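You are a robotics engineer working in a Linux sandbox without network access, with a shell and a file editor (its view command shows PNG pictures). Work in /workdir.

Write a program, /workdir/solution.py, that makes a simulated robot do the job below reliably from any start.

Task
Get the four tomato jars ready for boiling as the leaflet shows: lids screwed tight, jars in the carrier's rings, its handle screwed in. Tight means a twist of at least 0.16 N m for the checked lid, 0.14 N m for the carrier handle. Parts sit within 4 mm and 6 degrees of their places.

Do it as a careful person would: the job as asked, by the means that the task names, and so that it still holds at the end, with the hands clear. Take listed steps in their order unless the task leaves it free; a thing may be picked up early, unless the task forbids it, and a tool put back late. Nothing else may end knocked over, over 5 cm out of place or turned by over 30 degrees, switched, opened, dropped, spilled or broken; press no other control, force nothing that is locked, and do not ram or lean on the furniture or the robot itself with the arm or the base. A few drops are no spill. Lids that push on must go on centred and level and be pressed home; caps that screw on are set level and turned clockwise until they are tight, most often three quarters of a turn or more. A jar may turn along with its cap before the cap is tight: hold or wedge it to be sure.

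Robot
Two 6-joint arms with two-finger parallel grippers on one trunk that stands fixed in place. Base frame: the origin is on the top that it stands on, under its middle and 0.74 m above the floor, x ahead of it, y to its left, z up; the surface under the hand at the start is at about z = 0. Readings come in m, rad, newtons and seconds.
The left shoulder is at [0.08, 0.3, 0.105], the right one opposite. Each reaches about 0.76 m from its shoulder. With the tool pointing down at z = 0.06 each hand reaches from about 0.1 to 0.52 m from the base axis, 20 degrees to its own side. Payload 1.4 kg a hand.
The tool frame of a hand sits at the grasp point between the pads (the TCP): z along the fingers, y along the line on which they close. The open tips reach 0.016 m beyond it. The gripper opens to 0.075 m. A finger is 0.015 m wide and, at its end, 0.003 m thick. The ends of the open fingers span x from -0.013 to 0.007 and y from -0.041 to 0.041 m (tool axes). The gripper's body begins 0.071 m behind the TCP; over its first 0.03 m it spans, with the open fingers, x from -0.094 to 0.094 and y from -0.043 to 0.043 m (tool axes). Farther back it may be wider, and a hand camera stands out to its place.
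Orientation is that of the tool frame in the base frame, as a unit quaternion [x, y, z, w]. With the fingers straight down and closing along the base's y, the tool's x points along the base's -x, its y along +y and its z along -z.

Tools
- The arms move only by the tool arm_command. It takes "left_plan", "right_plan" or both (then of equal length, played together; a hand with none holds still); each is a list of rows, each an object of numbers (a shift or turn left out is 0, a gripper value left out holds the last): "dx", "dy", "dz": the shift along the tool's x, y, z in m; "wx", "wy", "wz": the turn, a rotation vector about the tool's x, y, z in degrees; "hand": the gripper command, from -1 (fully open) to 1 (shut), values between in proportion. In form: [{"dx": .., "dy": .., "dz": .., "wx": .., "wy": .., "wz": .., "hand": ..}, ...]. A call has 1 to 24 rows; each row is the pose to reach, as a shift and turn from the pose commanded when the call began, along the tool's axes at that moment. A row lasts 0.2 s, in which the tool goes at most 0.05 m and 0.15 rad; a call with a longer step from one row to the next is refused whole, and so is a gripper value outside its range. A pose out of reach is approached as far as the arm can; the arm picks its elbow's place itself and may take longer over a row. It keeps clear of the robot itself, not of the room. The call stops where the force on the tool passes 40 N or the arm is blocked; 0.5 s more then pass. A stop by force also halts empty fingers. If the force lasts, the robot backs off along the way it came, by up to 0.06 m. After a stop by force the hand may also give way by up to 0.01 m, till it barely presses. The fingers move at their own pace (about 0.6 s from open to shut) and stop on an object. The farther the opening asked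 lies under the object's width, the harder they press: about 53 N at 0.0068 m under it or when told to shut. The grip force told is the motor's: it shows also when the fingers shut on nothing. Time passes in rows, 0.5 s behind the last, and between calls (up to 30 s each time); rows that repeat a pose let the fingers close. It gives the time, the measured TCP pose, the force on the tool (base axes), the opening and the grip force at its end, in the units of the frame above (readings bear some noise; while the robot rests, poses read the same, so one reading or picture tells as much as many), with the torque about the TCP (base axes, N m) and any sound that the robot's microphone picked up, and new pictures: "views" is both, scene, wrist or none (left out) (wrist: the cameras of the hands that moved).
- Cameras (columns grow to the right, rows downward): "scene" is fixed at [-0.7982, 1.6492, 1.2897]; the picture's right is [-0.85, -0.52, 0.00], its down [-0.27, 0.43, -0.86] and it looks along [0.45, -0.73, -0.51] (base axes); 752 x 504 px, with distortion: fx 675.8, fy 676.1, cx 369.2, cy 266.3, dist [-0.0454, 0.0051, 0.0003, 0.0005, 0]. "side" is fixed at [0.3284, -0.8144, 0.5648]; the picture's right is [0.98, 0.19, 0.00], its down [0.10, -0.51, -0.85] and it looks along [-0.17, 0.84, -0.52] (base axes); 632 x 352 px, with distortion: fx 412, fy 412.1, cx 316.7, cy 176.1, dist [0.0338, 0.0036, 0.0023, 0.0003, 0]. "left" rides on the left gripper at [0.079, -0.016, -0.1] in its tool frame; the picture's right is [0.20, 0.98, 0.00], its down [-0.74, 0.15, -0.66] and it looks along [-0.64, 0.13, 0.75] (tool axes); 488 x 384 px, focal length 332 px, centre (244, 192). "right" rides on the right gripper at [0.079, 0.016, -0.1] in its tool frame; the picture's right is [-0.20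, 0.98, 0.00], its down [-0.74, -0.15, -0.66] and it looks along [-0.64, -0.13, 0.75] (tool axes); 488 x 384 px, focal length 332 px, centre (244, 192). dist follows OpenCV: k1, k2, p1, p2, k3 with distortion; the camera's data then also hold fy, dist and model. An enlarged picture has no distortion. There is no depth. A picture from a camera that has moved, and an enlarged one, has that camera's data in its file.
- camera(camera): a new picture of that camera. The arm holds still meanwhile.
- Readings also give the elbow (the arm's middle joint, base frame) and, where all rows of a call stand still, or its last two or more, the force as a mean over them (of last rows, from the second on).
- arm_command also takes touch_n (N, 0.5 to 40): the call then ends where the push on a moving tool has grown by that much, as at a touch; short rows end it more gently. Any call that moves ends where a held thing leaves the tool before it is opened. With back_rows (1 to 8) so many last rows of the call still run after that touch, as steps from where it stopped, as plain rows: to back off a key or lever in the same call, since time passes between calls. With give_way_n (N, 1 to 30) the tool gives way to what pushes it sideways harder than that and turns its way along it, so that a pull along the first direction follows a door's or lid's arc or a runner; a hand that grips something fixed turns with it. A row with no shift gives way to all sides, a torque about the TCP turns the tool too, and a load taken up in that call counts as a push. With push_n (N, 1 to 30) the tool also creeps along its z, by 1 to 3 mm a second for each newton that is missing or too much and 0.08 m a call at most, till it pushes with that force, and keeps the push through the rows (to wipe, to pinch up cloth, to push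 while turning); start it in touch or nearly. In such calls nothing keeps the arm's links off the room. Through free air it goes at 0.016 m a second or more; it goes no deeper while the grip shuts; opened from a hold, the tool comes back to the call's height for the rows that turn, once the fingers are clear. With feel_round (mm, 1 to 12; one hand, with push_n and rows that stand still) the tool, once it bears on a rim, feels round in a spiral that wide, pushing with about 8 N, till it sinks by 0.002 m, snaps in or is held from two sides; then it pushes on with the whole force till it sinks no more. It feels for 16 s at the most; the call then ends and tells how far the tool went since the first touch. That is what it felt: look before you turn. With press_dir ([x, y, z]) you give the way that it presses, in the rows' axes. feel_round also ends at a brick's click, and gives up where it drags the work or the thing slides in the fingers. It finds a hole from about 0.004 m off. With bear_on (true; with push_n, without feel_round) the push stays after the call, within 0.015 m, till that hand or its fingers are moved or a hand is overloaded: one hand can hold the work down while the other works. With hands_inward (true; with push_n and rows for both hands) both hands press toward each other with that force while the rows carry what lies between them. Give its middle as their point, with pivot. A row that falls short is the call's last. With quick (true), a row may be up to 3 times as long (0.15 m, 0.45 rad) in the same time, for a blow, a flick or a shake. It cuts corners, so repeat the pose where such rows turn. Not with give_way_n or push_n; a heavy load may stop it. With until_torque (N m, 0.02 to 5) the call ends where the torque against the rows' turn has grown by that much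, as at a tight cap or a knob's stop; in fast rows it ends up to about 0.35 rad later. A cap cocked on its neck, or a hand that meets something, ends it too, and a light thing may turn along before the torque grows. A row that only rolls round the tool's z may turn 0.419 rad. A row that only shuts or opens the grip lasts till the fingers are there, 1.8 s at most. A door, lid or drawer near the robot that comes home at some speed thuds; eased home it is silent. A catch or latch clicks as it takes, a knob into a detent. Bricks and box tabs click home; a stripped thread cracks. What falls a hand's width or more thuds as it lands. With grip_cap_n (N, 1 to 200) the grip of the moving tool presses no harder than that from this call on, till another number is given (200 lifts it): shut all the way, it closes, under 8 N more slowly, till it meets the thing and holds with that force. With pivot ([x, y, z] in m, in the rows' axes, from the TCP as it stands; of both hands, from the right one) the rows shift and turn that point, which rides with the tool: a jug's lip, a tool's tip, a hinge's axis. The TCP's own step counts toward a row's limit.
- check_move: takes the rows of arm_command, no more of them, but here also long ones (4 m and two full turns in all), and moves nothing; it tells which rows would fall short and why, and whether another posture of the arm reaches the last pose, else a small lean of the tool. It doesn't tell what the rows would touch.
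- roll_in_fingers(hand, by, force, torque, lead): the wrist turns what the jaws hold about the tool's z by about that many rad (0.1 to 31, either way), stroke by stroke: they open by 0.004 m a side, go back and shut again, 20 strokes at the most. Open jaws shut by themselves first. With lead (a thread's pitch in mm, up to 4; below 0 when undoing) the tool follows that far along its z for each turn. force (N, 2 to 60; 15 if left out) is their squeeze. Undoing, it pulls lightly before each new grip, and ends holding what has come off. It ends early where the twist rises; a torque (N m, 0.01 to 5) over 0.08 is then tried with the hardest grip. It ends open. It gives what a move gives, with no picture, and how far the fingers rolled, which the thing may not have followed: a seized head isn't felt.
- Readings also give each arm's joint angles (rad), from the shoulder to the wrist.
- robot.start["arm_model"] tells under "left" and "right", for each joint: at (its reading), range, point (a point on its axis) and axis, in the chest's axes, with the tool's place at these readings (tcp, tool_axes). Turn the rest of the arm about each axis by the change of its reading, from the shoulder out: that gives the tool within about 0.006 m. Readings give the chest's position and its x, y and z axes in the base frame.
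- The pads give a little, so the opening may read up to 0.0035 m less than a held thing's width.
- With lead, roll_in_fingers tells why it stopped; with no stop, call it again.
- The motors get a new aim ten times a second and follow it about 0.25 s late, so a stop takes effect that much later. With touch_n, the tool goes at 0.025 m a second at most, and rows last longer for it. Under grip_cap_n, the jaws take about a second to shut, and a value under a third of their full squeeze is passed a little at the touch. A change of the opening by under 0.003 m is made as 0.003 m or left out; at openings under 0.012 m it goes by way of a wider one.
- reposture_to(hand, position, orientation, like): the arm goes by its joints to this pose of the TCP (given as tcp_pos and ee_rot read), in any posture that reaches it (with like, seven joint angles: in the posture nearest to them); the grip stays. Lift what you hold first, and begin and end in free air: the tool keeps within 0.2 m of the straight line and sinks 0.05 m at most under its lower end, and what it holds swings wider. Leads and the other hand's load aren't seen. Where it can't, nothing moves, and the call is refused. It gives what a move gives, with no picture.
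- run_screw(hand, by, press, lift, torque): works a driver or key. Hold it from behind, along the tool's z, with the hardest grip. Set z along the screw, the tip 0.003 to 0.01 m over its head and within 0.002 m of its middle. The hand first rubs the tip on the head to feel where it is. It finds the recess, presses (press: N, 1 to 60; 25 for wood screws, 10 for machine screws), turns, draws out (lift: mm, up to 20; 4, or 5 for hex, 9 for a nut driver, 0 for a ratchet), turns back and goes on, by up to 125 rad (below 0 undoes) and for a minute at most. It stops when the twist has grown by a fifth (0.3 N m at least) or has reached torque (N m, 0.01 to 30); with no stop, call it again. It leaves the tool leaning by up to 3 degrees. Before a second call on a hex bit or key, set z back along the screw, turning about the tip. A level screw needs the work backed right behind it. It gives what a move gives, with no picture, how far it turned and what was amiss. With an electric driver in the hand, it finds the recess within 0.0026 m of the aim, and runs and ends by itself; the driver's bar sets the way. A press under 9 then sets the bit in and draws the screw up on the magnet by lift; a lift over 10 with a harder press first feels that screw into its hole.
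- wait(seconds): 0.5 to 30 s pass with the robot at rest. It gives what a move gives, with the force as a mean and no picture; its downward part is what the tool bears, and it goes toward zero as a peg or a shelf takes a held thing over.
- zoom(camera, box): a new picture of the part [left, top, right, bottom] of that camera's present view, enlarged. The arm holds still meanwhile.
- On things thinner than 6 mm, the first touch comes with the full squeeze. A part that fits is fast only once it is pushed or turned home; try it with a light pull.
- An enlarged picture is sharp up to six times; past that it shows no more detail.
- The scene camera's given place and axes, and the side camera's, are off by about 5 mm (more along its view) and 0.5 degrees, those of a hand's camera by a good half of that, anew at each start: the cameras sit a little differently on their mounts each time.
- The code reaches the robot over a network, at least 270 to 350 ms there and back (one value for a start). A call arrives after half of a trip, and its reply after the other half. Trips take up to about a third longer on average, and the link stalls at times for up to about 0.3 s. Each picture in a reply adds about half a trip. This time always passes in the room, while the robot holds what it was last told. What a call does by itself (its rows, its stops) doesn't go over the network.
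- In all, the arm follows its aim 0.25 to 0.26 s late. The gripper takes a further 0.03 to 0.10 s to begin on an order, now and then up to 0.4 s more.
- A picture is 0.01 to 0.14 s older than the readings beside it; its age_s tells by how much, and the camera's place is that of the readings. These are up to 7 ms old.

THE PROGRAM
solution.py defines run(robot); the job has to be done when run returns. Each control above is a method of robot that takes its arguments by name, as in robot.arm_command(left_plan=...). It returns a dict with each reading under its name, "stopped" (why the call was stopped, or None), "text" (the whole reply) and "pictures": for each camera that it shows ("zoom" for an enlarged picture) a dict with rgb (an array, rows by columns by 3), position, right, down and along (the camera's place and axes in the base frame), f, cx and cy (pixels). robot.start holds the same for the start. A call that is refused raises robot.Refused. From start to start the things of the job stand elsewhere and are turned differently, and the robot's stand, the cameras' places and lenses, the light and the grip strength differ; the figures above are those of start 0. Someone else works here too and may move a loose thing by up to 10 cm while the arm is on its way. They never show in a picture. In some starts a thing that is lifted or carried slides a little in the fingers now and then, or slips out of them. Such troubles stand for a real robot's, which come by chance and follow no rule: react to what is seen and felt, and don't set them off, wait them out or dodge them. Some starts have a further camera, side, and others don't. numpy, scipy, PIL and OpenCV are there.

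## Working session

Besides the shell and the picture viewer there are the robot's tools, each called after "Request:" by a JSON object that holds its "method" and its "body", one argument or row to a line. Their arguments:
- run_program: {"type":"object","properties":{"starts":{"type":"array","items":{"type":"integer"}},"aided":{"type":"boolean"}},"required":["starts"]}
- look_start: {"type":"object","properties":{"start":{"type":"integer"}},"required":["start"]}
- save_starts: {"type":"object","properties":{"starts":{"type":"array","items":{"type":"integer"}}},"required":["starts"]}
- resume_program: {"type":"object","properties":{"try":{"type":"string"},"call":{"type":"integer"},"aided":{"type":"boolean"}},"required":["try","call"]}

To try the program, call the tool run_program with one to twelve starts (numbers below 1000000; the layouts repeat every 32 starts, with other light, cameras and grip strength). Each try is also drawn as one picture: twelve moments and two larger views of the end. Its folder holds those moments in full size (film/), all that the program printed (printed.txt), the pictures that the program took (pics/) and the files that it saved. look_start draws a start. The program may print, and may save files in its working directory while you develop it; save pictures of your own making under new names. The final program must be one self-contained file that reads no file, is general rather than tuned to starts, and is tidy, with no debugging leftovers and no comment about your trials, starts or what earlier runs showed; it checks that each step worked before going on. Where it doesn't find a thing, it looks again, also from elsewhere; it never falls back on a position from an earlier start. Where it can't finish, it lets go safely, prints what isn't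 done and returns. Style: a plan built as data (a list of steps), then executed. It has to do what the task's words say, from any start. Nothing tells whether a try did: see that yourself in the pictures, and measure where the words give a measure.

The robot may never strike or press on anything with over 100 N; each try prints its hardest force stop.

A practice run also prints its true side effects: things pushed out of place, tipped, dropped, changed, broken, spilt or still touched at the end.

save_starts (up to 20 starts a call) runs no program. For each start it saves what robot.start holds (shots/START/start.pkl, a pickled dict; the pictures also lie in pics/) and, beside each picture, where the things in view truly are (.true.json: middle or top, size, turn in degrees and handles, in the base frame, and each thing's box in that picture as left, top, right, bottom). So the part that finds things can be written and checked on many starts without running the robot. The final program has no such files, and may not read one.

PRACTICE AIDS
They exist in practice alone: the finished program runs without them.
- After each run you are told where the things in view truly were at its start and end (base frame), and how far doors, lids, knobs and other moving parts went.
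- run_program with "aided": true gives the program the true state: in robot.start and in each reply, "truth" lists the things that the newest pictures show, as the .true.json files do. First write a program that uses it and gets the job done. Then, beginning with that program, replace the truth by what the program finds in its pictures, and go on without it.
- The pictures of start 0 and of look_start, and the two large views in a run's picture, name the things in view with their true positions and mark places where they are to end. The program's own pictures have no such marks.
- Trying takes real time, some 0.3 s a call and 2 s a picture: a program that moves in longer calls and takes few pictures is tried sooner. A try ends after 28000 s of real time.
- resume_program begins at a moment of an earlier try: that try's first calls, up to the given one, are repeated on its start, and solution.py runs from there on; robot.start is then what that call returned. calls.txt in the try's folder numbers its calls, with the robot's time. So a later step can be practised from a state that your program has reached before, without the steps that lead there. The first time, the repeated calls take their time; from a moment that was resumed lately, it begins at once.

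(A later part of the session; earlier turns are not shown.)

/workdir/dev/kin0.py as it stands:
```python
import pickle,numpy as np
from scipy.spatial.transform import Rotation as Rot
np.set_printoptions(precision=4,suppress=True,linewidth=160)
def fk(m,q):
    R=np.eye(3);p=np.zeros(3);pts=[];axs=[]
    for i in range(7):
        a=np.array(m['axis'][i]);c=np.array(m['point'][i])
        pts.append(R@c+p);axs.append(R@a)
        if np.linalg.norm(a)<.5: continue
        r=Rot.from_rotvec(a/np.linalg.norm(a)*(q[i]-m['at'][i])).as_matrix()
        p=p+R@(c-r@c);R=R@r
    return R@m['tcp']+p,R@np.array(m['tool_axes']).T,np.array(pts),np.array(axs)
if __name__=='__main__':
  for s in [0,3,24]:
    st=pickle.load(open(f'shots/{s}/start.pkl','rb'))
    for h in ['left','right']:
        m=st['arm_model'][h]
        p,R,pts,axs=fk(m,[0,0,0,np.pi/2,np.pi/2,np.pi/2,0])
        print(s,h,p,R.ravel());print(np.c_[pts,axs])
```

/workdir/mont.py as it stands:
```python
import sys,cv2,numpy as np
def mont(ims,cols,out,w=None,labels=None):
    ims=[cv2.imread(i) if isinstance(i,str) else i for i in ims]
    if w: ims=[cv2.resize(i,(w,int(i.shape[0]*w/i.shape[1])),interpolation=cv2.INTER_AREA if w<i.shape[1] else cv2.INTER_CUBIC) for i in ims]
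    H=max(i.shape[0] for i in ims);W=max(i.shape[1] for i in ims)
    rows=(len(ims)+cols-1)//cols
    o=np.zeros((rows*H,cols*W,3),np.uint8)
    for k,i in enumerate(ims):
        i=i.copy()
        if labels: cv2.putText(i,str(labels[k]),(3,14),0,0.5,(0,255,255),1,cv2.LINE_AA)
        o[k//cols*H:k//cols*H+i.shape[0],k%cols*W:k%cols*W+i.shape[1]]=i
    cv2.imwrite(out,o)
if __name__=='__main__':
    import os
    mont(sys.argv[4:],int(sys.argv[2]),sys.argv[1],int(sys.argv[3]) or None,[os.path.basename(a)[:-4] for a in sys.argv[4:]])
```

View /workdir/v/a.png

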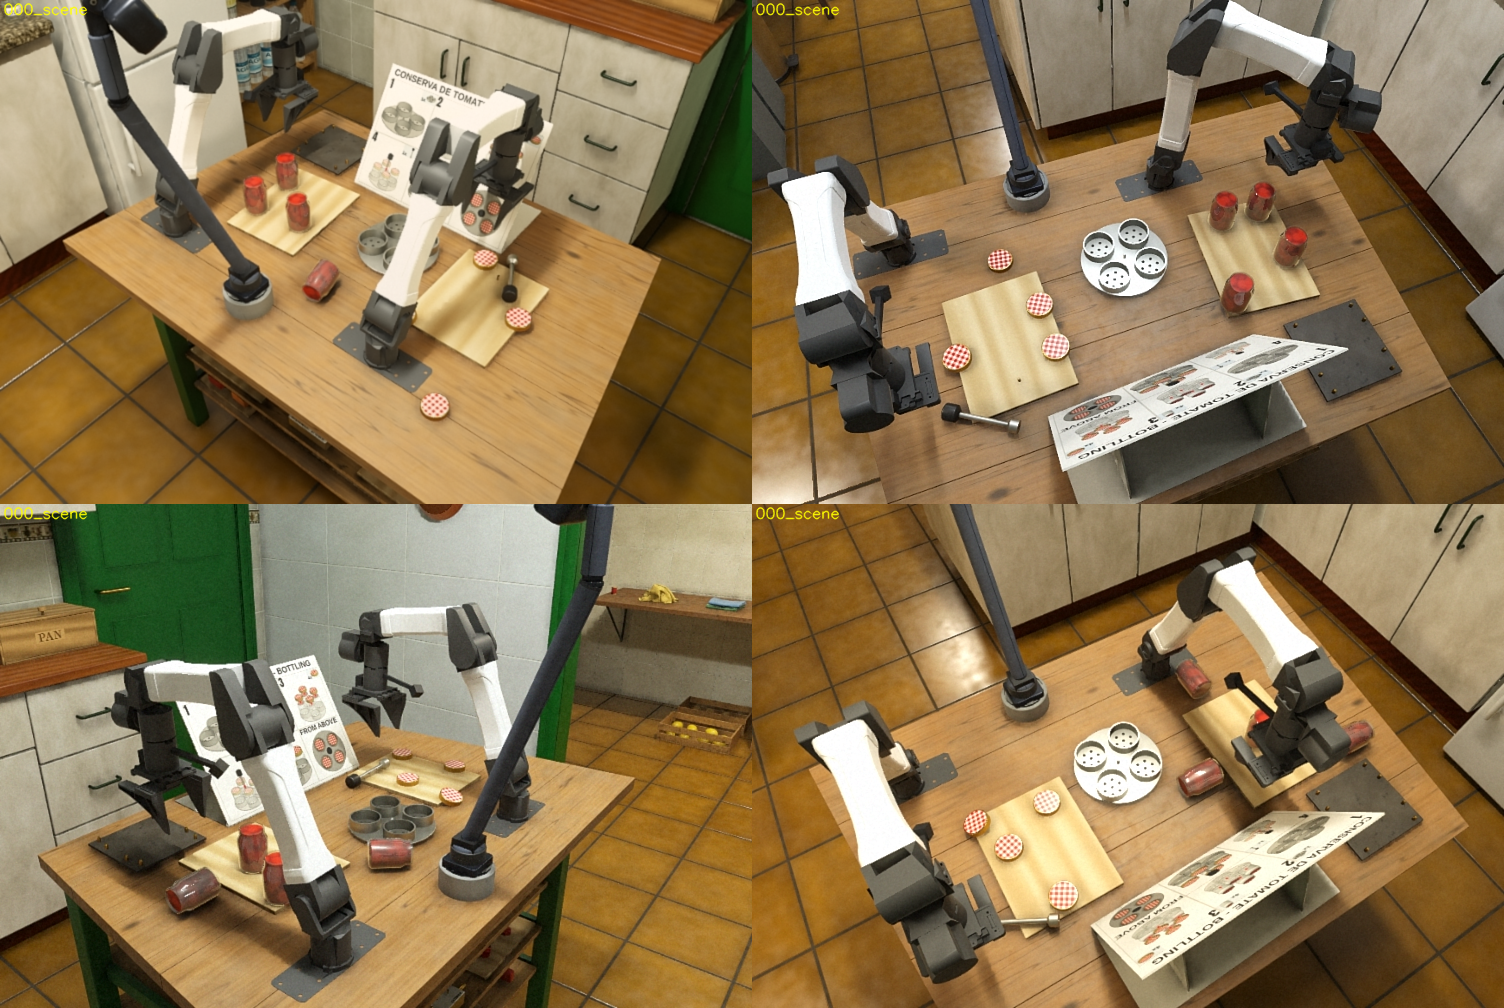

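```bash
cd /workdir; cat > dev/kin.py <<'E'
import numpy as np
from scipy.spatial.transform import Rotation as Rot
np.set_printoptions(precision=4,suppress=True,linewidth=170)
SIDE={'left':1.0,'right':-1.0}
LO=np.array([-2.58309,-1.53589,0.03491,-1.53589,0.03491,-2.05949]);HI=np.array([3.01942,2.05949,3.05433,1.53589,3.10669,2.05949])
L1=0.264;L2=np.hypot(.245,.06);A2=np.arctan2(.06,.245);L3=.074;L4=.1662;OFF=.044
def rx(a):
    a=np.asarray(a,float);c,s,o,z=np.cos(a),np.sin(a),np.ones_like(a),np.zeros_like(a)
    return np.stack([o,z,z,z,c,-s,z,s,c],-1).reshape(a.shape+(3,3))
def ry(a):
    a=np.asarray(a,float);c,s,o,z=np.cos(a),np.sin(a),np.ones_like(a),np.zeros_like(a)
    return np.stack([c,z,s,z,o,z,-s,z,c],-1).reshape(a.shape+(3,3))
def rz(a):
    a=np.asarray(a,float);c,s,o,z=np.cos(a),np.sin(a),np.ones_like(a),np.zeros_like(a)
    return np.stack([c,-s,z,s,c,z,z,z,o],-1).reshape(a.shape+(3,3))
def pose(p,R):
    p=np.asarray(p,float);R=np.asarray(R,float)
    T=np.zeros(np.broadcast_shapes(p.shape[:-1],R.shape[:-2])+(4,4));T[...,:3,:3]=R;T[...,:3,3]=p;T[...,3,3]=1
    return T
inv=np.linalg.inv
def links(hand,q):
    s=SIDE[hand];q=np.asarray(q,float)
    R1=rz(-s*q[...,0]);sh=np.array([.06,s*.3,.105])+R1@[.02,0,0]
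    R2=R1@ry(q[...,1]);el=sh+R2@[0,0,L1]
    R3=R2@ry(q[...,2]);w1=el+R3@[-.06,0,.245]
    R4=R3@ry(q[...,3]);w2=w1+R4@[0,0,L3]
    R5=R4@rx(-s*(q[...,4]-np.pi/2));R6=R5@rz(-s*q[...,5])
    return [sh,el,w1,w2,w2+R6@[OFF,0,L4]],[R1,R2,R3,R4,R5,R6]
def fk(hand,q):
    P,R=links(hand,q);return pose(P[-1],R[-1])
def ik(hand,T,flip=False):
    s=SIDE[hand];T=np.asarray(T,float);R=T[...,:3,:3]
    w2=T[...,:3,3]-R@[OFF,0,L4]-[.06,s*.3,.105]
    az=np.arctan2(w2[...,1],w2[...,0])
    if flip: az=np.where(az>0,az-np.pi,az+np.pi)
    Rl=rz(-az)@R;z=Rl[...,:,2]
    pitch=np.arctan2(z[...,0],z[...,2]);yaw=-np.arcsin(np.clip(z[...,1],-1,1))
    Rr=rx(-yaw)@ry(-pitch)@Rl;roll=np.arctan2(Rr[...,1,0],Rr[...,0,0])
    r=w2[...,0]*np.cos(az)+w2[...,1]*np.sin(az)-.02-L3*np.sin(pitch);h=w2[...,2]-L3*np.cos(pitch)
    c=(r*r+h*h-L1*L1-L2*L2)/(2*L1*L2);b=np.arccos(np.clip(c,-1,1))
    q2=np.arctan2(r,h)-np.arctan2(L2*np.sin(b),L1+L2*np.cos(b));q3=b+A2
    q4=(pitch-q2-q3+np.pi)%(2*np.pi)-np.pi
    q=np.stack([-s*az,q2,q3,q4,np.pi/2-s*yaw,-s*roll],-1)
    m=np.minimum(q-LO,HI-q).min(-1)
    return q,np.where(np.abs(c)>1,np.minimum(m,1-np.abs(c)),np.minimum(m,b-0.1))
def down(az,tilt=0.,tilt_az=0.):
    """tool x points to azimuth az+pi (camera on the side az+pi); then lean fingers toward tilt_az"""
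    return rz(tilt_az)@ry(-np.asarray(tilt))@rz(az-np.asarray(tilt_az))@ry(np.pi)
def q6(r,h): return np.array(r[h+'_joint angles'])[[0,1,3,4,5,6]]
def tcp(r,h): return pose(r[h+'_tcp_pos'],Rot.from_quat(r[h+'_ee_rot']).as_matrix())
E
cat > dev/t1.py <<'E'
import pickle
from kin import *
import kin0
st=pickle.load(open('../shots/24/start.pkl','rb'))
for h in SIDE:
    print(fk(h,q6(st,h))-tcp(st,h))
    for k in range(3):
        q=np.random.uniform(LO,HI);q[0]*=.5
        p,R,_,_=kin0.fk(st['arm_model'][h],np.insert(q,2,0));T=fk(h,q)
        print(np.abs(T[:3,3]-p-[0,0,.105]).max(),np.abs(T[:3,:3]-R).max(),q,ik(h,T),ik(h,T,True)[1])
# reach: straight down, distance from joint 1 vs height, by roll
for z in [.02,.05,.08,.10,.12,.14,.16,.18]:
    out=[]
    for az in [0,.5,1.0,1.5,2.0]:
        d=np.arange(.03,.7,.005);T=pose(np.c_[.06+d,.3+0*d,z+0*d],down(az));q,m=ik('left',T);ok=d[m>0.01]
        out.append('%.3f-%.3f'%(ok.min(),ok.max()) if len(ok) else '-')
    print(z,out)
for tilt in [5,10,20,30,45,90]:
  for z in [.05,.10,.14,.2,.25]:
    d=np.arange(.03,.8,.005);T=pose(np.c_[.06+d,.3+0*d,z+0*d],down(0,np.radians(tilt)));q,m=ik('left',T);ok=d[m>0.01]
    print(tilt,z,'%.3f-%.3f'%(ok.min(),ok.max()) if len(ok) else '-',end=' | ')
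  print()
E
cd dev; python3 t1.py
```

```text
[[-0.     -0.      0.0018 -0.0001]
 [-0.     -0.      0.0004  0.0002]
 [-0.0018  0.0004 -0.     -0.0001]
 [ 0.      0.      0.      0.    ]]
0.00021647096471545668 0.0001388324413171549 [ 0.1329 -0.5627  0.3476  0.2505  2.0748 -0.32  ] (array([-3.0087,  0.1737,  0.7853, -0.9944,  1.0668,  2.8216]), array(-0.7621)) 0.007398016106611685
0.0001730464385394509 0.00013500898340917944 [ 1.0315  1.453   0.9653 -0.0276  2.9497 -1.0163] (array([ 1.0315,  1.453 ,  0.9653, -0.0276,  2.9497, -1.0163]), array(0.157)) -0.253100194810604
0.00012831381755031013 0.00010003705287217612 [-0.7025 -0.9461  0.9399 -1.1991  0.7248 -1.5287] (array([ 2.4391,  0.0882,  1.1531, -0.036 ,  2.4168,  1.6129]), array(0.4466)) 0.33681358821943985
[[-0.     -0.     -0.0005  0.0002]
 [-0.      0.     -0.0012 -0.0005]
 [ 0.0004 -0.0012 -0.     -0.0001]
 [ 0.      0.      0.      0.    ]]
0.0001409158645303138 0.00013461617606014276 [-0.4814 -1.0334  2.1226 -1.1233  1.0108  1.2173] (array([ 2.6602, -0.9235,  2.1336, -1.176 ,  2.1308, -1.9243]), array(0.1352)) 0.4125917917767128
0.00010176379418985748 0.00011412625199014315 [-1.0763 -1.1446  0.1475 -0.7665  0.3401  0.1161] (array([ 2.0653,  0.7846,  1.0069, -0.0279,  2.8015, -3.0255]), array(-0.966)) -0.007328126791451242
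0.0001849674320116984 0.00013635526258137798 [ 0.7478  0.4872  0.3263 -0.1185  1.0388  2.0316] (array([ 0.7478,  0.4872,  0.3263, -0.1185,  1.0388,  2.0316]), array(-0.0138)) -0.1647410238050877
0.02 ['0.030-0.465', '0.030-0.470', '0.030-0.480', '0.030-0.500', '0.030-0.525']
0.05 ['0.030-0.445', '0.030-0.450', '0.030-0.465', '0.030-0.485', '0.030-0.510']
0.08 ['0.030-0.425', '0.030-0.430', '0.030-0.445', '0.045-0.465', '0.070-0.485']
0.1 ['0.040-0.410', '0.040-0.415', '0.050-0.425', '0.065-0.445', '0.090-0.470']
0.12 ['0.060-0.385', '0.065-0.390', '0.075-0.405', '0.090-0.425', '0.115-0.445']
0.14 ['0.090-0.355', '0.095-0.360', '0.105-0.375', '0.125-0.395', '0.145-0.415']
0.16 ['0.130-0.315', '0.135-0.320', '0.145-0.335', '0.165-0.355', '0.190-0.375']
0.18 ['-', '-', '-', '-', '-']
5 0.05 0.030-0.475 | 5 0.1 0.040-0.440 | 5 0.14 0.080-0.400 | 5 0.2 - | 5 0.25 - | 
10 0.05 0.030-0.495 | 10 0.1 0.035-0.470 | 10 0.14 0.070-0.435 | 10 0.2 0.165-0.340 | 10 0.25 - | 
20 0.05 0.030-0.540 | 20 0.1 0.035-0.515 | 20 0.14 0.060-0.495 | 20 0.2 0.115-0.440 | 20 0.25 0.210-0.340 | 
30 0.05 0.045-0.585 | 30 0.1 0.045-0.565 | 30 0.14 0.050-0.540 | 30 0.2 0.085-0.500 | 30 0.25 0.135-0.450 | 
45 0.05 0.110-0.650 | 45 0.1 0.090-0.635 | 45 0.14 0.090-0.615 | 45 0.2 0.090-0.580 | 45 0.25 0.090-0.540 | 
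90 0.05 0.460-0.775 | 90 0.1 0.340-0.770 | 90 0.14 0.300-0.765 | 90 0.2 0.215-0.755 | 90 0.25 0.180-0.735 | 
```

```bash
cd /workdir; cat > dev/arm0.py <<'E'
import pickle,time
from kin import *
CAM={'left':([0.079,-0.016,-0.1]),'right':([0.079,0.016,-0.1])}
class Bot:
    def __init__(s,robot):
        s.r=robot;s.last=robot.start;s.log=[];s.n=0
        s.cmd={h:tcp(robot.start,h) for h in SIDE}
    def call(s,name,tag='',**k):
        t=time.time();r=getattr(s.r,name)(**k);s.n+=1
        if 'left_tcp_pos' in r or 'right_tcp_pos' in r: s.last={**s.last,**r}
        e={a:b for a,b in r.items() if a!='pictures'};e['pictures']={c:{a:b for a,b in p.items() if a!='rgb'} for c,p in r.get('pictures',{}).items()}
        e.update(name=name,tag=tag,args=k,cmd={h:s.cmd[h].copy() for h in SIDE},wall=time.time()-t,n=s.n);s.log.append(e)
        return r
    def save(s): pickle.dump(s.log,open('log.pkl','wb'))
    def T(s,h): return tcp(s.last,h)
    def q(s,h): return q6(s.last,h)
    def rows(s,h,Ts,grip=None):
        out=[]
        for T in Ts:
            D=inv(s.cmd[h])@T;w=np.degrees(Rot.from_matrix(D[:3,:3]).as_rotvec())
            row=dict(zip(['dx','dy','dz','wx','wy','wz'],map(float,np.r_[D[:3,3],w])))
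            if grip is not None: row['hand']=float(grip)
            out.append(row)
        return out
    def play(s,h,Ts,grip=None,**k):
        for i in range(0,len(Ts),24):
            c=Ts[i:i+24];rows=s.rows(h,c,grip);s.cmd[h]=c[-1].copy()
            r=s.call('arm_command',**{h+'_plan':rows},**k)
            if r['stopped']:
                print('stopped',r['stopped']);s.cmd[h]=s.T(h);break
        return r
    def line(s,h,T,step=.03,turn=.12,hold=0,**k):
        A=s.cmd[h];w=Rot.from_matrix(A[:3,:3].T@T[:3,:3]).as_rotvec();d=T[:3,3]-A[:3,3]
        n=max(1,int(np.ceil(max(np.linalg.norm(d)/step,np.linalg.norm(w)/turn))))
        return s.play(h,[pose(A[:3,3]+d*u,A[:3,:3]@Rot.from_rotvec(w*u).as_matrix()) for u in np.arange(1,n+1)/n]+[T]*hold,**k)
    def joint(s,h,q,**k):
        q0=s.q(h);u=np.linspace(0,1,101)[:,None];Ts=fk(h,q0+(q-q0)*u)
        d=np.maximum(np.linalg.norm(np.diff(Ts[:,:3,3],axis=0),axis=1)/.04,Rot.from_matrix(Ts[:-1,:3,:3].transpose(0,2,1)@Ts[1:,:3,:3]).magnitude()/.12)
        c=np.r_[0,np.cumsum(d)];n=int(np.ceil(c[-1]))+1
        uu=np.interp(np.linspace(0,c[-1],n+1)[1:],c,u[:,0])[:,None]
        return s.play(h,list(fk(h,q0+(q-q0)*uu)),**k)
def show(s,h):
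    D=inv(s.cmd[h])@s.T(h)
    return 'err %s rot %s F %s Tq %s w %.4f g %.1f'%(np.round(1e3*(s.T(h)-s.cmd[h])[:3,3],1),np.round(np.degrees(Rot.from_matrix(D[:3,:3]).as_rotvec()),1),s.last[h+'_force'],s.last[h+'_torque'],s.last[h+'_width'],s.last[h+'_grip_force'])
E
cat > solution.py <<'E'
import sys
sys.path.insert(0,'/workdir/dev')
from arm0 import *
def run(robot):
    b=Bot(robot);rng=np.random.default_rng(0)
    C=np.array([t for t in robot.start['truth'] if t['name']=='jar carrier'][0]['centre']) if isinstance(robot.start['truth'],list) else None
    print(type(robot.start['truth']),C)
    for h in SIDE:
        pic=robot.start['pictures'][h]
        X=inv(tcp(robot.start,h))@pose(pic['position'],np.array([pic['right'],pic['down'],pic['along']]).T);print(X)
        b.line(h,pose(b.cmd[h][:3,3]+[0,0,.05],ry(-.3)@b.cmd[h][:3,:3]) if h=='right' else pose(b.cmd[h][:3,3]+[0,0,.03],b.cmd[h][:3,:3]))
        home=b.q(h);n=0
        while n<22:
            q=rng.uniform([-1.4,-.9,.6,0,.9,-1.9],[1.4,1.0,2.2,1.5,2.2,1.9]);T=fk(h,q);c=inv(T@X)@np.r_[C,1]
            if T[2,3]<.13 or T[0,3]>.40 or T[0,3]<.15 or T[2,2]>-.75 or not(.15<c[2]<.36) or abs(c[0]/c[2])>.3 or not(-.45<c[1]/c[2]<-.1): continue
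            P,_=links(h,b.q(h)+(q-b.q(h))*np.linspace(0,1,20)[:,None])
            if P[-1][:,2].min()<min(.125,P[-1][0,2]-.002) or P[-1][:,0].max()>.42 or P[3][:,0].max()>.5: continue
            n+=1
            r=b.joint(h,q);print(h,q,show(b,h))
            r=b.call('camera',tag=h,camera=h)
            if n==1:
                print(b.log[-2]['text']);print(r['text'],list(r))
                r=b.call('zoom',tag=h,camera=h,box=[120,0,364,192]);print(r['text'],b.log[-1]['pictures'])
        b.joint(h,home)
    b.save()
    print([(e['name'],round(e['wall'],1)) for e in b.log[:12]])
E
```

```text
(no output)
```

Request:
{"method": "run_program", "body": {
  "starts": [24,22],
  "aided": true
}}

```text
start 24: the program ran to its end; ended at 207 s after 100 calls; force stops 0; side effects: none; picture: runs/004_start24/film.png
truly, at the start (base frame, m): jar carrier middle [0.24, 0.146, 0.016], turned -86.0 degrees; tomato jar middle [0.231, 0.463, 0.051], turned -155.0 degrees; tomato jar middle [0.226, 0.377, 0.051], turned 163.0 degrees; tomato jar middle [0.356, 0.466, 0.051], turned -32.0 degrees; tomato jar middle [0.415, 0.315, 0.051], turned -56.0 degrees; checked lid middle [0.291, -0.052, 0.016], turned 61.0 degrees; checked lid middle [0.155, -0.102, 0.006], turned 171.0 degrees; checked lid middle [0.388, -0.047, 0.016], turned 62.0 degrees; checked lid middle [0.345, -0.228, 0.016], turned 141.0 degrees; carrier handle middle [0.473, -0.21, 0.015], turned -31.0 degrees; lid board middle [0.341, -0.132, 0.011], turned -88.0 degrees; jar board middle [0.321, 0.403, 0.005], turned -96.0 degrees; trivet base middle [0.575, 0.467, 0.011], turned -90.0 degrees
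truly, at the end (base frame, m): jar carrier middle [0.24, 0.146, 0.016], turned -86.0 degrees; tomato jar middle [0.231, 0.463, 0.051], turned -155.0 degrees; tomato jar middle [0.226, 0.377, 0.051], turned 163.0 degrees; tomato jar middle [0.356, 0.466, 0.051], turned -32.0 degrees; tomato jar middle [0.415, 0.315, 0.051], turned -56.0 degrees; checked lid middle [0.291, -0.052, 0.016], turned 61.0 degrees; checked lid middle [0.155, -0.102, 0.006], turned 171.0 degrees; checked lid middle [0.388, -0.047, 0.016], turned 62.0 degrees; checked lid middle [0.345, -0.228, 0.016], turned 141.0 degrees; carrier handle middle [0.473, -0.21, 0.015], turned -31.0 degrees; jar board middle [0.321, 0.403, 0.005], turned -96.0 degrees; lid board middle [0.341, -0.132, 0.011], turned -88.0 degrees; trivet base middle [0.575, 0.467, 0.011], turned -90.0 degrees
065  1.4942 -1.4289] err [-0.4  0.9 -1.1] rot [-0.1 -0.3  0.2] F [2.4, 1.2, -0.2] Tq [0.08, 0.05, 0.02] w 0.0749 g 0.0
right [0.9147 0.698  0.6585 1.4771 1.0014 0.9687] err [-0.7 -0.2 -1. ] rot [ 0.1 -0.2 -0.6] F [-5.5, -6.1, -3.8] Tq [0.07, -0.05, 0.04] w 0.0749 g 0.1
right [ 0.8992  0.4157  1.2173  1.3472  1.0725 -1.3969] err [-1.4 -0.1 -0.4] rot [-0.4  0.   0.2] F [2.5, 3.6, 1.0] Tq [0.0, 0.1, 0.0] w 0.0749 g 0.1
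right [1.3334 0.7498 0.6134 1.4977 1.7416 0.816 ] err [-1.1 -1.8  2.1] rot [-0.4  0.1 -0.2] F [0.0, -5.6, -2.6] Tq [0.01, 0.06, 0.05] w 0.0749 g 0.0
right [ 1.2177  0.3801  0.8851  1.4701  1.7132 -1.0224] err [-0.3 -0.4 -0.9] rot [-0.1  0.2  0. ] F [-1.0, -2.9, -2.7] Tq [0.07, -0.06, -0.03] w 0.0749 g 0.0
right [ 1.3719  0.1799  1.2411  1.3711  1.7665 -1.0199] err [-2.8  1.1 -3.7] rot [-0.6 -0.1 -0.4] F [0.9, 5.2, 3.7] Tq [-0.07, 0.07, 0.06] w 0.0749 g 0.0
right [ 1.2021 -0.0641  1.5343  1.1427  1.5739  0.7488] err [ 0.  -2.8 -1.1] rot [ 0.4  0.2 -0.6] F [1.2, 3.1, 3.0] Tq [-0.08, -0.02, 0.06] w 0.0749 g 0.1
right [ 1.0446  0.4603  1.0217  1.4501  1.4738 -0.1231] err [-0.6  0.8  0.7] rot [ 0.1 -0.2  0.2] F [-3.4, -5.7, -3.6] Tq [0.02, -0.05, -0.04] w 0.0749 g 0.0
right [1.23   0.5416 0.963  1.4561 1.3788 0.1212] err [-1.7 -3.7 -1.6] rot [ 0.4  0.1 -0.4] F [1.7, 4.9, 2.9] Tq [-0.04, -0.02, 0.04] w 0.0749 g 0.1
right [ 1.0189 -0.0368  1.6711  0.8574  1.5395 -1.4765] err [-2.  -0.3 -0.5] rot [-0.8 -0.4  0.1] F [0.6, 3.3, 2.2] Tq [-0.03, 0.07, -0.04] w 0.0749 g 0.1
right [0.9153 0.1363 1.8685 0.6444 1.0593 1.8829] err [-0.  -1.6 -2. ] rot [ 0.2 -0.4 -0.2] F [3.7, 3.1, 0.7] Tq [0.0, 0.04, 0.02] w 0.0749 g 0.0
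right [ 1.2946  0.6564  0.7775  1.4957  1.884  -1.0621] err [-0.3  0.3 -1. ] rot [ 0.2 -0.3  0.3] F [-1.1, -5.5, -1.5] Tq [0.06, 0.05, -0.03] w 0.0749 g 0.0
right [ 1.0307  0.234   1.4049  1.1558  1.3557 -0.9683] err [-0.1 -0.4 -1.5] rot [-0.   0.5 -0.4] F [3.7, 5.5, 3.1] Tq [-0.07, -0.02, 0.02] w 0.0749 g 0.0
right [ 1.3736 -0.217   2.0133  0.8138  1.6224 -0.8081] err [-2.6 -0.3 -2.5] rot [-0.6  0.2 -0.3] F [0.8, 2.6, 2.3] Tq [-0.04, 0.04, 0.09] w 0.0749 g 0.1
right [1.0567 0.5393 1.1361 1.241  1.4106 0.9533] err [-0.2 -1.7 -0.5] rot [ 0.1 -0.4 -0.4] F [-3.8, -6.7, -3.6] Tq [0.03, -0.08, -0.02] w 0.0749 g 0.1
[('arm_command', 0.7), ('arm_command', 3.2), ('camera', 1.0), ('zoom', 0.7), ('arm_command', 3.6), ('camera', 0.9), ('arm_command', 3.3), ('camera', 0.6), ('arm_command', 4.3), ('arm_command', 1.1), ('camera', 0.6), ('arm_command', 3.9)]

start 22: the program ran to its end; ended at 190 s after 95 calls; force stops 0; side effects: none; picture: runs/004_start22/film.png
truly, at the start (base frame, m): jar carrier middle [0.262, 0.027, 0.016], turned 15.0 degrees; tomato jar middle [0.297, 0.333, 0.051], turned 129.0 degrees; tomato jar middle [0.208, 0.373, 0.051], turned -175.0 degrees; tomato jar middle [0.422, 0.324, 0.051], turned 0.0 degrees; tomato jar middle [0.382, 0.208, 0.051], turned -36.0 degrees; checked lid middle [0.404, -0.326, 0.016], turned 176.0 degrees; checked lid middle [0.221, -0.253, 0.016], turned -116.0 degrees; checked lid middle [0.195, -0.168, 0.016], turned -2.0 degrees; checked lid middle [0.415, -0.169, 0.016], turned -13.0 degrees; carrier handle middle [0.382, -0.259, 0.024], turned 1.0 degrees; jar board middle [0.335, 0.277, 0.005], turned -90.0 degrees; lid board middle [0.311, -0.243, 0.011], turned -90.0 degrees; trivet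 base middle [0.575, 0.367, 0.011], turned -90.0 degrees; preserves leaflet middle [0.59, 0.01, 0.133], turned -91.0 degrees
truly, at the end (base frame, m): jar carrier middle [0.262, 0.027, 0.016], turned 15.0 degrees; tomato jar middle [0.297, 0.333, 0.051], turned 129.0 degrees; tomato jar middle [0.208, 0.373, 0.051], turned -175.0 degrees; tomato jar middle [0.422, 0.324, 0.051], turned 0.0 degrees; tomato jar middle [0.382, 0.208, 0.051], turned -36.0 degrees; checked lid middle [0.404, -0.326, 0.016], turned 176.0 degrees; checked lid middle [0.221, -0.253, 0.016], turned -116.0 degrees; checked lid middle [0.195, -0.168, 0.016], turned -2.0 degrees; checked lid middle [0.415, -0.169, 0.016], turned -13.0 degrees; carrier handle middle [0.382, -0.259, 0.024], turned 1.0 degrees; jar board middle [0.335, 0.277, 0.005], turned -90.0 degrees; lid board middle [0.311, -0.243, 0.011], turned -90.0 degrees; trivet base middle [0.575, 0.367, 0.011], turned -90.0 degrees; preserves leaflet middle [0.59, 0.01, 0.133], turned -91.0 degrees
.697 ] err [-0.2  0.3 -1.4] rot [ 0.6 -0.1  0.4] F [-1.3, 0.5, 0.0] Tq [-0.1, 0.03, -0.09] w 0.0751 g 0.1
right [0.9352 0.0804 1.7099 1.2796 1.5073 1.5436] err [-0.8  0.7  0.5] rot [-0.2  0.  -0.4] F [-2.5, -4.3, -2.8] Tq [0.06, -0.02, 0.07] w 0.0751 g 0.0
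right [ 0.8577  0.0249  1.5016  1.411   1.4386 -0.1578] err [ 2.   1.  -0.1] rot [ 0.2 -0.2  0.2] F [-0.8, 1.5, 0.1] Tq [-0.01, -0.01, -0.08] w 0.0751 g 0.1
right [ 0.7112 -0.1827  2.1389  0.7923  1.179   1.874 ] err [-0.6  0.  -0.8] rot [ 0.2 -0.1 -0.4] F [2.9, 2.9, 1.9] Tq [-0.05, -0.04, -0.02] w 0.0751 g 0.1
right [ 1.2474  0.0863  1.5239  1.3238  2.0223 -0.075 ] err [ 0.2 -0.   0.5] rot [-0.2 -0.   0.5] F [0.0, 0.7, 1.5] Tq [0.05, 0.08, -0.07] w 0.0751 g 0.0
right [ 0.7266 -0.0758  1.6222  1.2822  1.2965 -1.8019] err [0.5 0.8 0.3] rot [-0.   0.3  0.2] F [-1.6, -0.3, -2.0] Tq [0.01, 0.0, -0.06] w 0.0751 g 0.0
right [ 0.8715 -0.2477  1.9139  1.0977  1.2476 -0.5883] err [ 0.2 -0.9  0. ] rot [ 0.   0.4 -0.2] F [2.2, 1.8, 3.1] Tq [-0.07, 0.0, 0.01] w 0.0751 g 0.1
right [ 1.3843 -0.4694  2.101   1.0338  2.0473 -1.6554] err [-0.8 -0.1 -2.1] rot [-0.3 -0.5  0.3] F [0.1, -2.3, -1.3] Tq [0.03, 0.08, 0.01] w 0.0751 g 0.0
right [ 1.1884 -0.0798  1.666   1.4299  1.7956 -1.5525] err [ 1.   0.1 -0.2] rot [ 0.3  0.5 -0.1] F [-1.7, -3.4, -3.0] Tq [-0.01, -0.06, 0.05] w 0.0751 g 0.0
right [ 0.4727 -0.2114  1.902   1.2627  1.2654 -0.2643] err [ 0.3 -0.3 -0.1] rot [ 0.4  0.2 -0.3] F [2.7, 1.3, 2.2] Tq [-0.03, -0.03, 0.04] w 0.0751 g 0.1
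right [ 0.8325  0.3067  1.1341  1.4523  1.353  -1.6553] err [0.4 1.9 1.2] rot [ 0.1 -0.1  0.5] F [-4.0, -3.5, -4.3] Tq [0.05, -0.01, -0.05] w 0.0751 g 0.0
right [ 1.3647 -0.4019  1.988   1.3007  1.8875 -1.7136] err [ 0.4  1.7 -1.5] rot [-0.1 -0.4  0.4] F [-0.8, 2.0, 2.8] Tq [0.01, 0.04, -0.05] w 0.0751 g 0.1
right [1.1674 0.2987 1.3595 1.359  1.6141 0.7841] err [ 0.6 -0.2  0.4] rot [ 0.  -0.1 -0.3] F [-2.6, -5.2, -3.6] Tq [0.02, 0.01, 0.1] w 0.0751 g 0.1
right [ 0.781  -0.1906  1.8808  1.1154  1.2639  0.9167] err [ 1.3  0.4 -2.4] rot [ 0.5  0.  -0.2] F [2.7, 2.5, 2.1] Tq [-0.11, -0.01, 0.02] w 0.0751 g 0.1
right [ 1.3842 -0.2602  1.9839  0.9775  2.0861 -1.0302] err [ 0.4 -0.2 -1.1] rot [-0.3 -0.2  0.1] F [0.7, 3.4, 2.5] Tq [-0.04, 0.13, -0.01] w 0.0751 g 0.1
[('arm_command', 0.7), ('arm_command', 2.9), ('camera', 1.4), ('zoom', 0.7), ('arm_command', 1.9), ('camera', 0.6), ('arm_command', 3.4), ('camera', 0.9), ('arm_command', 3.7), ('camera', 0.9), ('arm_command', 2.3), ('camera', 0.7)]
```

```bash
cd /workdir; ls runs
```

```text
003_start8
004_start22
004_start24
```

```bash
cd /workdir; head -c 3500 runs/004_start24/printed.txt; ls runs/004_start24/pics | head -20; ls runs/004_start24/pics/*.png | sed -n '5,16p' | xargs python3 mont.py v/a.png 4 0
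```

```text
<class 'list'> [0.24  0.146 0.016]
[[ 0.2032 -0.7383 -0.6433  0.0747]
 [ 0.9792  0.1527  0.134  -0.015 ]
 [-0.0007 -0.657   0.7539 -0.0963]
 [ 0.      0.      0.      1.    ]]
left [ 0.3453 -0.7913  2.1036  1.3772  1.4551 -1.4231] err [-1.8 -1.9 -1.6] rot [ 0.2 -0.  -0.2] F [-0.1, -1.2, 3.0] Tq [0.04, 0.08, 0.05] w 0.0749 g 0.0
time_s: 5.4
left_tcp_pos: [0.2118, 0.2684, 0.1872]
left_ee_rot: [0.76, 0.608, 0.065, 0.22]
left_force: [-0.1, -1.2, 3.0]
left_torque: [0.04, 0.08, 0.05]
left_width: 0.0749
left_grip_force: 0.0
left_joint angles: [0.368, -0.794, 0.0, 2.108, 1.375, 1.464, -1.4]
left_elbow: [-0.097, 0.361, 0.29]
right_tcp_pos: [0.3983, -0.2968, 0.1312]
right_ee_rot: [0.002, 1.0, 0.004, 0.003]
right_force: [0.2, -0.1, 0.5]
right_torque: [-0.04, 0.0, 0.01]
right_width: 0.0749
right_grip_force: 0.0
right_joint angles: [0.005, 0.431, 0.0, 1.274, 1.431, 1.564, 0.009]
right_elbow: [0.1901, -0.299, 0.345]
left joints allow a turn about the tool's z of: [0.524, -4.014]
chest position: [0.0, -0.0001, 0.1048]
chest axes: [[1.0, 0.0, 0.0], [0.0, 1.0, 0.0], [0.0, 0.0, 1.0]]
taken ['stopped', 'text', 'taken', 'truth', 'pictures']
2.00 times; it has an f, cx and cy of its own {'zoom': {'position': array([0.1821, 0.3671, 0.2552]), 'right': array([0.9279, 0.0346, 0.3712]), 'down': array([-0.2891, -0.5622,  0.7748]), 'along': array([ 0.2355, -0.8263, -0.5117]), 'f': 664.0, 'cx': 248.0, 'cy': 384.0, 'age_s': 0.05}}
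left [ 0.9634 -0.5963  2.1455  1.205   1.797   1.3148] err [-0.9  1.3 -0.9] rot [-0.2  0.3  0.3] F [1.1, 0.7, -2.9] Tq [0.02, -0.01, -0.06] w 0.0749 g 0.1
left [ 0.5709 -0.2426  1.8431  1.4733  1.4974 -0.838 ] err [-0.4 -1.2 -1. ] rot [-0.4  0.1 -0.4] F [-3.1, -0.5, -2.2] Tq [-0.01, -0.06, 0.07] w 0.0749 g 0.1
left [0.0372 0.1829 1.7358 1.4783 1.0802 1.3321] err [-2.1 -0.5 -0.7] rot [ 0.  -0.4  0.7] F [-1.6, -0.2, -1.1] Tq [-0.01, 0.04, -0.06] w 0.0749 g 0.1
left [ 0.7465 -0.5124  2.1713  1.2187  1.534  -0.2711] err [-0.3 -0.7  0.8] rot [ 0.1  0.1 -0.6] F [1.3, -1.3, 2.4] Tq [0.03, 0.07, 0.01] w 0.0749 g 0.0
left [ 0.2867 -0.3152  2.044   1.33    1.1194  1.2203] err [-1.6 -0.2 -1.7] rot [ 0.1 -0.3  0.6] F [0.7, 0.2, -0.4] Tq [-0.01, -0.01, -0.04] w 0.0749 g 0.1
left [ 0.5394 -0.5219  1.9631  1.4022  1.3571  0.0397] err [ 0.7 -0.4 -0.6] rot [ 0.2 -0.1 -0.4] F [-0.2, -0.9, -0.6] Tq [-0.04, 0.04, 0.05] w 0.0749 g 0.1
left [ 0.7447 -0.3369  2.0445  1.2359  1.3316  0.369 ] err [-1.1  1.8 -0.4] rot [-0.3 -0.   0.5] F [-0.5, 0.4, 0.1] Tq [0.04, -0.01, -0.05] w 0.0749 g 0.1
left [ 0.573  -0.194   1.8323  1.4744  1.3822 -1.2963] err [-0.5 -0.3 -0.7] rot [-0.2 -0.4 -0.3] F [-3.1, 0.9, -3.4] Tq [-0.04, 0.02, 0.02] w 0.0749 g 0.0
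left [ 0.4161 -0.0075  1.7379  1.4539  1.2666  1.5793] err [0.3 0.4 0. ] rot [ 0.2 -0.1  0.5] F [0.0, -0.4, 0.9] Tq [0.04, -0.01, -0.02] w 0.0749 g 0.0
left [-0.0942 -0.4686  2.1289  1.3617  1.1276  0.2439] err [-0.9 -0.2  0.1] rot [-0.4 -0.1 -0.4] F [1.4, -0.7, 1.7] Tq [0.01, 0.06, 0.08] w 0.0749 g 0.1
left [ 0.5577 -0.1705  1.8604  1.3471  1.4447  1.0081] err [-1.   1.   1.1] rot [ 0.2 -0.1  0.6] F [-1.8, 2.0, -2.9] Tq [-0.03, 0.03, -0.04] w 0.0749 g 0.1
left [ 0.868  -0.247   1.9073  1.1725  1.6169  1.3641] err [0.7 1.6 1.5] rot [0.  0.4 0.3] F [1.7, -2.1, 1.3] Tq [0.0, 0.06, -0.07] w 0.0749 g 0.1
left [0.6462 0.0017 1.7029 1.4788 1.4886 0.642 ] err [-0.2  0.4 -1.2] rot [-0.1 -0.3 -0.4] F [-2.0, 0.6, -1.9] Tq [0.02, -0.04, 0.03] w 0.0749 g 0.1
left [ 1.0304 -0.2469  1.8038  1.4932  1.7268  1.2804] err [-1.9 -0.4 -0.8] rot 000_left.json
000_left.png
000_right.json
000_right.png
000_scene.json
000_scene.png
000_side.json
000_side.png
004_left.json
004_left.png
005_zoom.json
005_zoom.png
008_left.json
008_left.png
010_left.json
010_left.png
015_left.json
015_left.png
018_left.json
018_left.png
```

View /workdir/v/a.png

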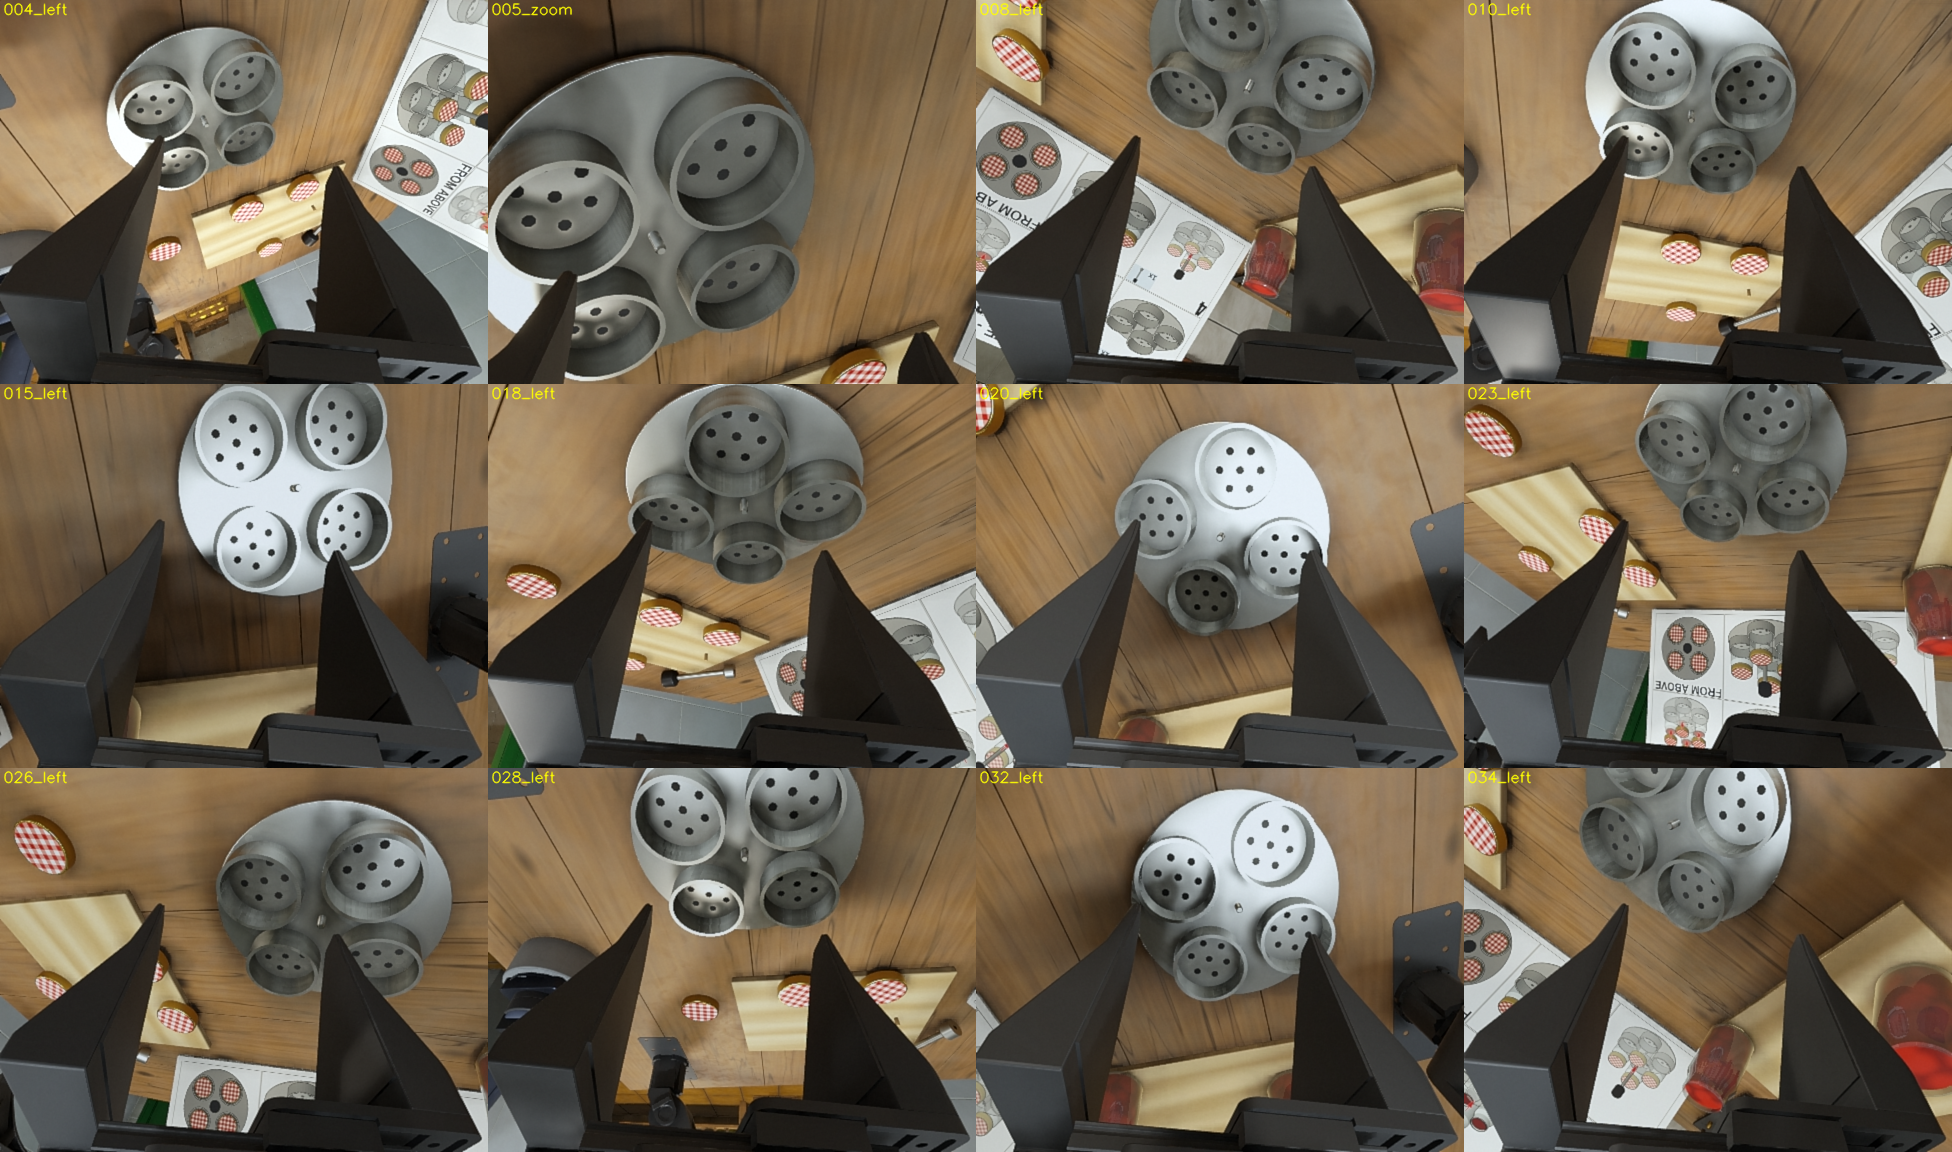

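```bash
cd /workdir/dev; cat > cam0.py <<'E'
import json,cv2,pickle
from kin import *
def load(p):
    j=json.load(open(p[:-4]+'.json'));j['rgb']=cv2.imread(p)[:,:,::-1].copy();return j
def camT(p): return pose(p['position'],Rot.from_matrix(np.array([p['right'],p['down'],p['along']]).T).as_matrix())
def proj(p,X,T=None):
    T=camT(p) if T is None else T
    c=(np.asarray(X)-T[:3,3])@T[:3,:3];return c[...,:2]/c[...,2:]*p['f']+[p['cx'],p['cy']]
def unproj(p,uv,z,T=None):
    T=camT(p) if T is None else T
    uv=np.asarray(uv,float);d=np.concatenate([(uv-[p['cx'],p['cy']])/p['f'],np.ones(uv.shape[:-1]+(1,))],-1)@T[:3,:3].T
    return T[:3,3]+d*((z-T[2,3])/d[...,2:])
def blobs(rgb,size):
    g=np.log(cv2.GaussianBlur(rgb.astype(np.float32).mean(2),(0,0),.6)+8)
    k=cv2.getStructuringElement(cv2.MORPH_ELLIPSE,(size,size));bh=cv2.morphologyEx(g,cv2.MORPH_BLACKHAT,k)
    n,lab,st,c=cv2.connectedComponentsWithStats((bh>.25).astype(np.uint8));out=[]
    for i in range(1,n):
        x,y,w,h,a=st[i]
        if a<5 or max(w,h)>size or a<.5*w*h: continue
        sl=np.s_[max(y-1,0):y+h+1,max(x-1,0):x+w+1];m=bh[sl]*(cv2.dilate((lab[sl]==i).astype(np.uint8),np.ones((3,3)))>0);m=np.clip(m/m.max()-.25,0,.5)
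        yy,xx=np.mgrid[sl[0].start:sl[0].start+m.shape[0],sl[1].start:sl[1].start+m.shape[1]]
        out.append([(m*xx).sum()/m.sum(),(m*yy).sum()/m.sum(),a])
    return np.array(out).reshape(-1,3)
E
cat > t2.py <<'E'
from cam0 import *
p=load('../runs/003_start8/pics/006_zoom.png')
b=blobs(p['rgb'],27);b=b[b[:,2]>80]
X=unproj(p,b[:,:2],.005)[:,:2]
Y=(X-[.328,.134])@rz(np.radians(-86))[:2,:2]
print(np.c_[Y*1e3,b].round(1)[np.lexsort((Y[:,0],(np.arctan2(Y[:,1],Y[:,0])/np.pi*2+.0).round()))])
# rectified view at the rings' top
g=np.mgrid[-.11:.11:.00025,-.11:.11:.00025].transpose(1,2,0)
ims=[]
for z in [.005,.031]:
    W=np.concatenate([g,np.full(g.shape[:2]+(1,),z)],-1)@rz(np.radians(-86)).T+[.328,.134,0]
    uv=proj(p,W).astype(np.float32);ims.append(cv2.remap(p['rgb'],uv[...,0],uv[...,1],1)[:,:,::-1])
cv2.imwrite('../v/a.png',np.hstack(ims))
for s in range(0,32,3):
    st=pickle.load(open(f'../shots/{s}/start.pkl','rb'))
    for h in ['left']:
        X=inv(tcp(st,h))@camT(st['pictures'][h]);print(s,h,X[:3,3],np.degrees(Rot.from_matrix(X[:3,:3]).as_rotvec()),st[h+'_width'])
import sys;sys.path.insert(0,'..');from mont import mont
mont([cv2.imread(f'../shots/{s}/pics/000_left.png')[100:220,120:380] for s in range(0,32,3)],4,'../v/b.png')
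E
python3 t2.py
```

```text
[[-61.8 -30.4 186.2 251.1 183. ]
 [-53.3 -15.3 226.7 239.2 182. ]
 [-53.  -45.2 179.2 285.1 181. ]
 [-44.5 -30.2 219.8 273.2 186. ]
 [-36.  -15.1 260.4 261.2 187. ]
 [-28.4 -29.6 252.3 293.2 108. ]
 [ 20.2 -29.6 349.  358.4 199. ]
 [ 28.9 -44.5 343.2 394.4 199. ]
 [ 28.6 -14.5 390.1 345.8 200. ]
 [ 37.4 -29.5 384.5 381.8 207. ]
 [ 46.  -14.3 425.8 369.1 202. ]
 [ 54.4 -29.1 420.  404.7 182. ]
 [-54.1  67.3 351.9 118.  162. ]
 [-45.4  52.3 346.2 150.  166. ]
 [-36.9  67.4 385.2 138.7 163. ]
 [ 19.4  52.9 474.1 229.8 177. ]
 [ 27.9  68.1 513.5 218.  176. ]
 [ 28.2  39.  471.1 262.1 114. ]
 [ 36.7  53.1 509.2 251.7 180. ]
 [ 45.2  68.3 548.8 239.8 183. ]
 [ 53.2  53.8 543.8 272.1 133. ]
 [-62.6  52.1 313.  129.2 162. ]
 [-53.9  38.2 308.6 159.7 103. ]]
0 left [ 0.0786 -0.0155 -0.1014] [-34.3648 -28.0528  74.6286] 0.0749
3 left [ 0.0786 -0.0159 -0.1015] [-34.3453 -27.787   74.8268] 0.0751
6 left [ 0.0788 -0.0155 -0.1017] [-34.315  -27.8245  74.6969] 0.075
9 left [ 0.0788 -0.0157 -0.1018] [-34.3574 -27.9474  74.8167] 0.075
12 left [ 0.0787 -0.0156 -0.1014] [-34.3183 -27.9489  74.7252] 0.0749
15 left [ 0.0789 -0.0156 -0.1016] [-34.3032 -28.0676  74.703 ] 0.075
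18 left [ 0.0786 -0.0154 -0.1016] [-34.3037 -27.8005  74.7636] 0.075
21 left [ 0.0785 -0.0156 -0.1014] [-34.3237 -27.9503  74.6855] 0.0749
24 left [ 0.0747 -0.015  -0.0963] [-34.4041 -27.9445  74.6947] 0.0749
27 left [ 0.0788 -0.0155 -0.1013] [-34.4058 -28.0356  74.7262] 0.075
30 left [ 0.0789 -0.0159 -0.1017] [-34.5122 -28.0184  74.7924] 0.075
```

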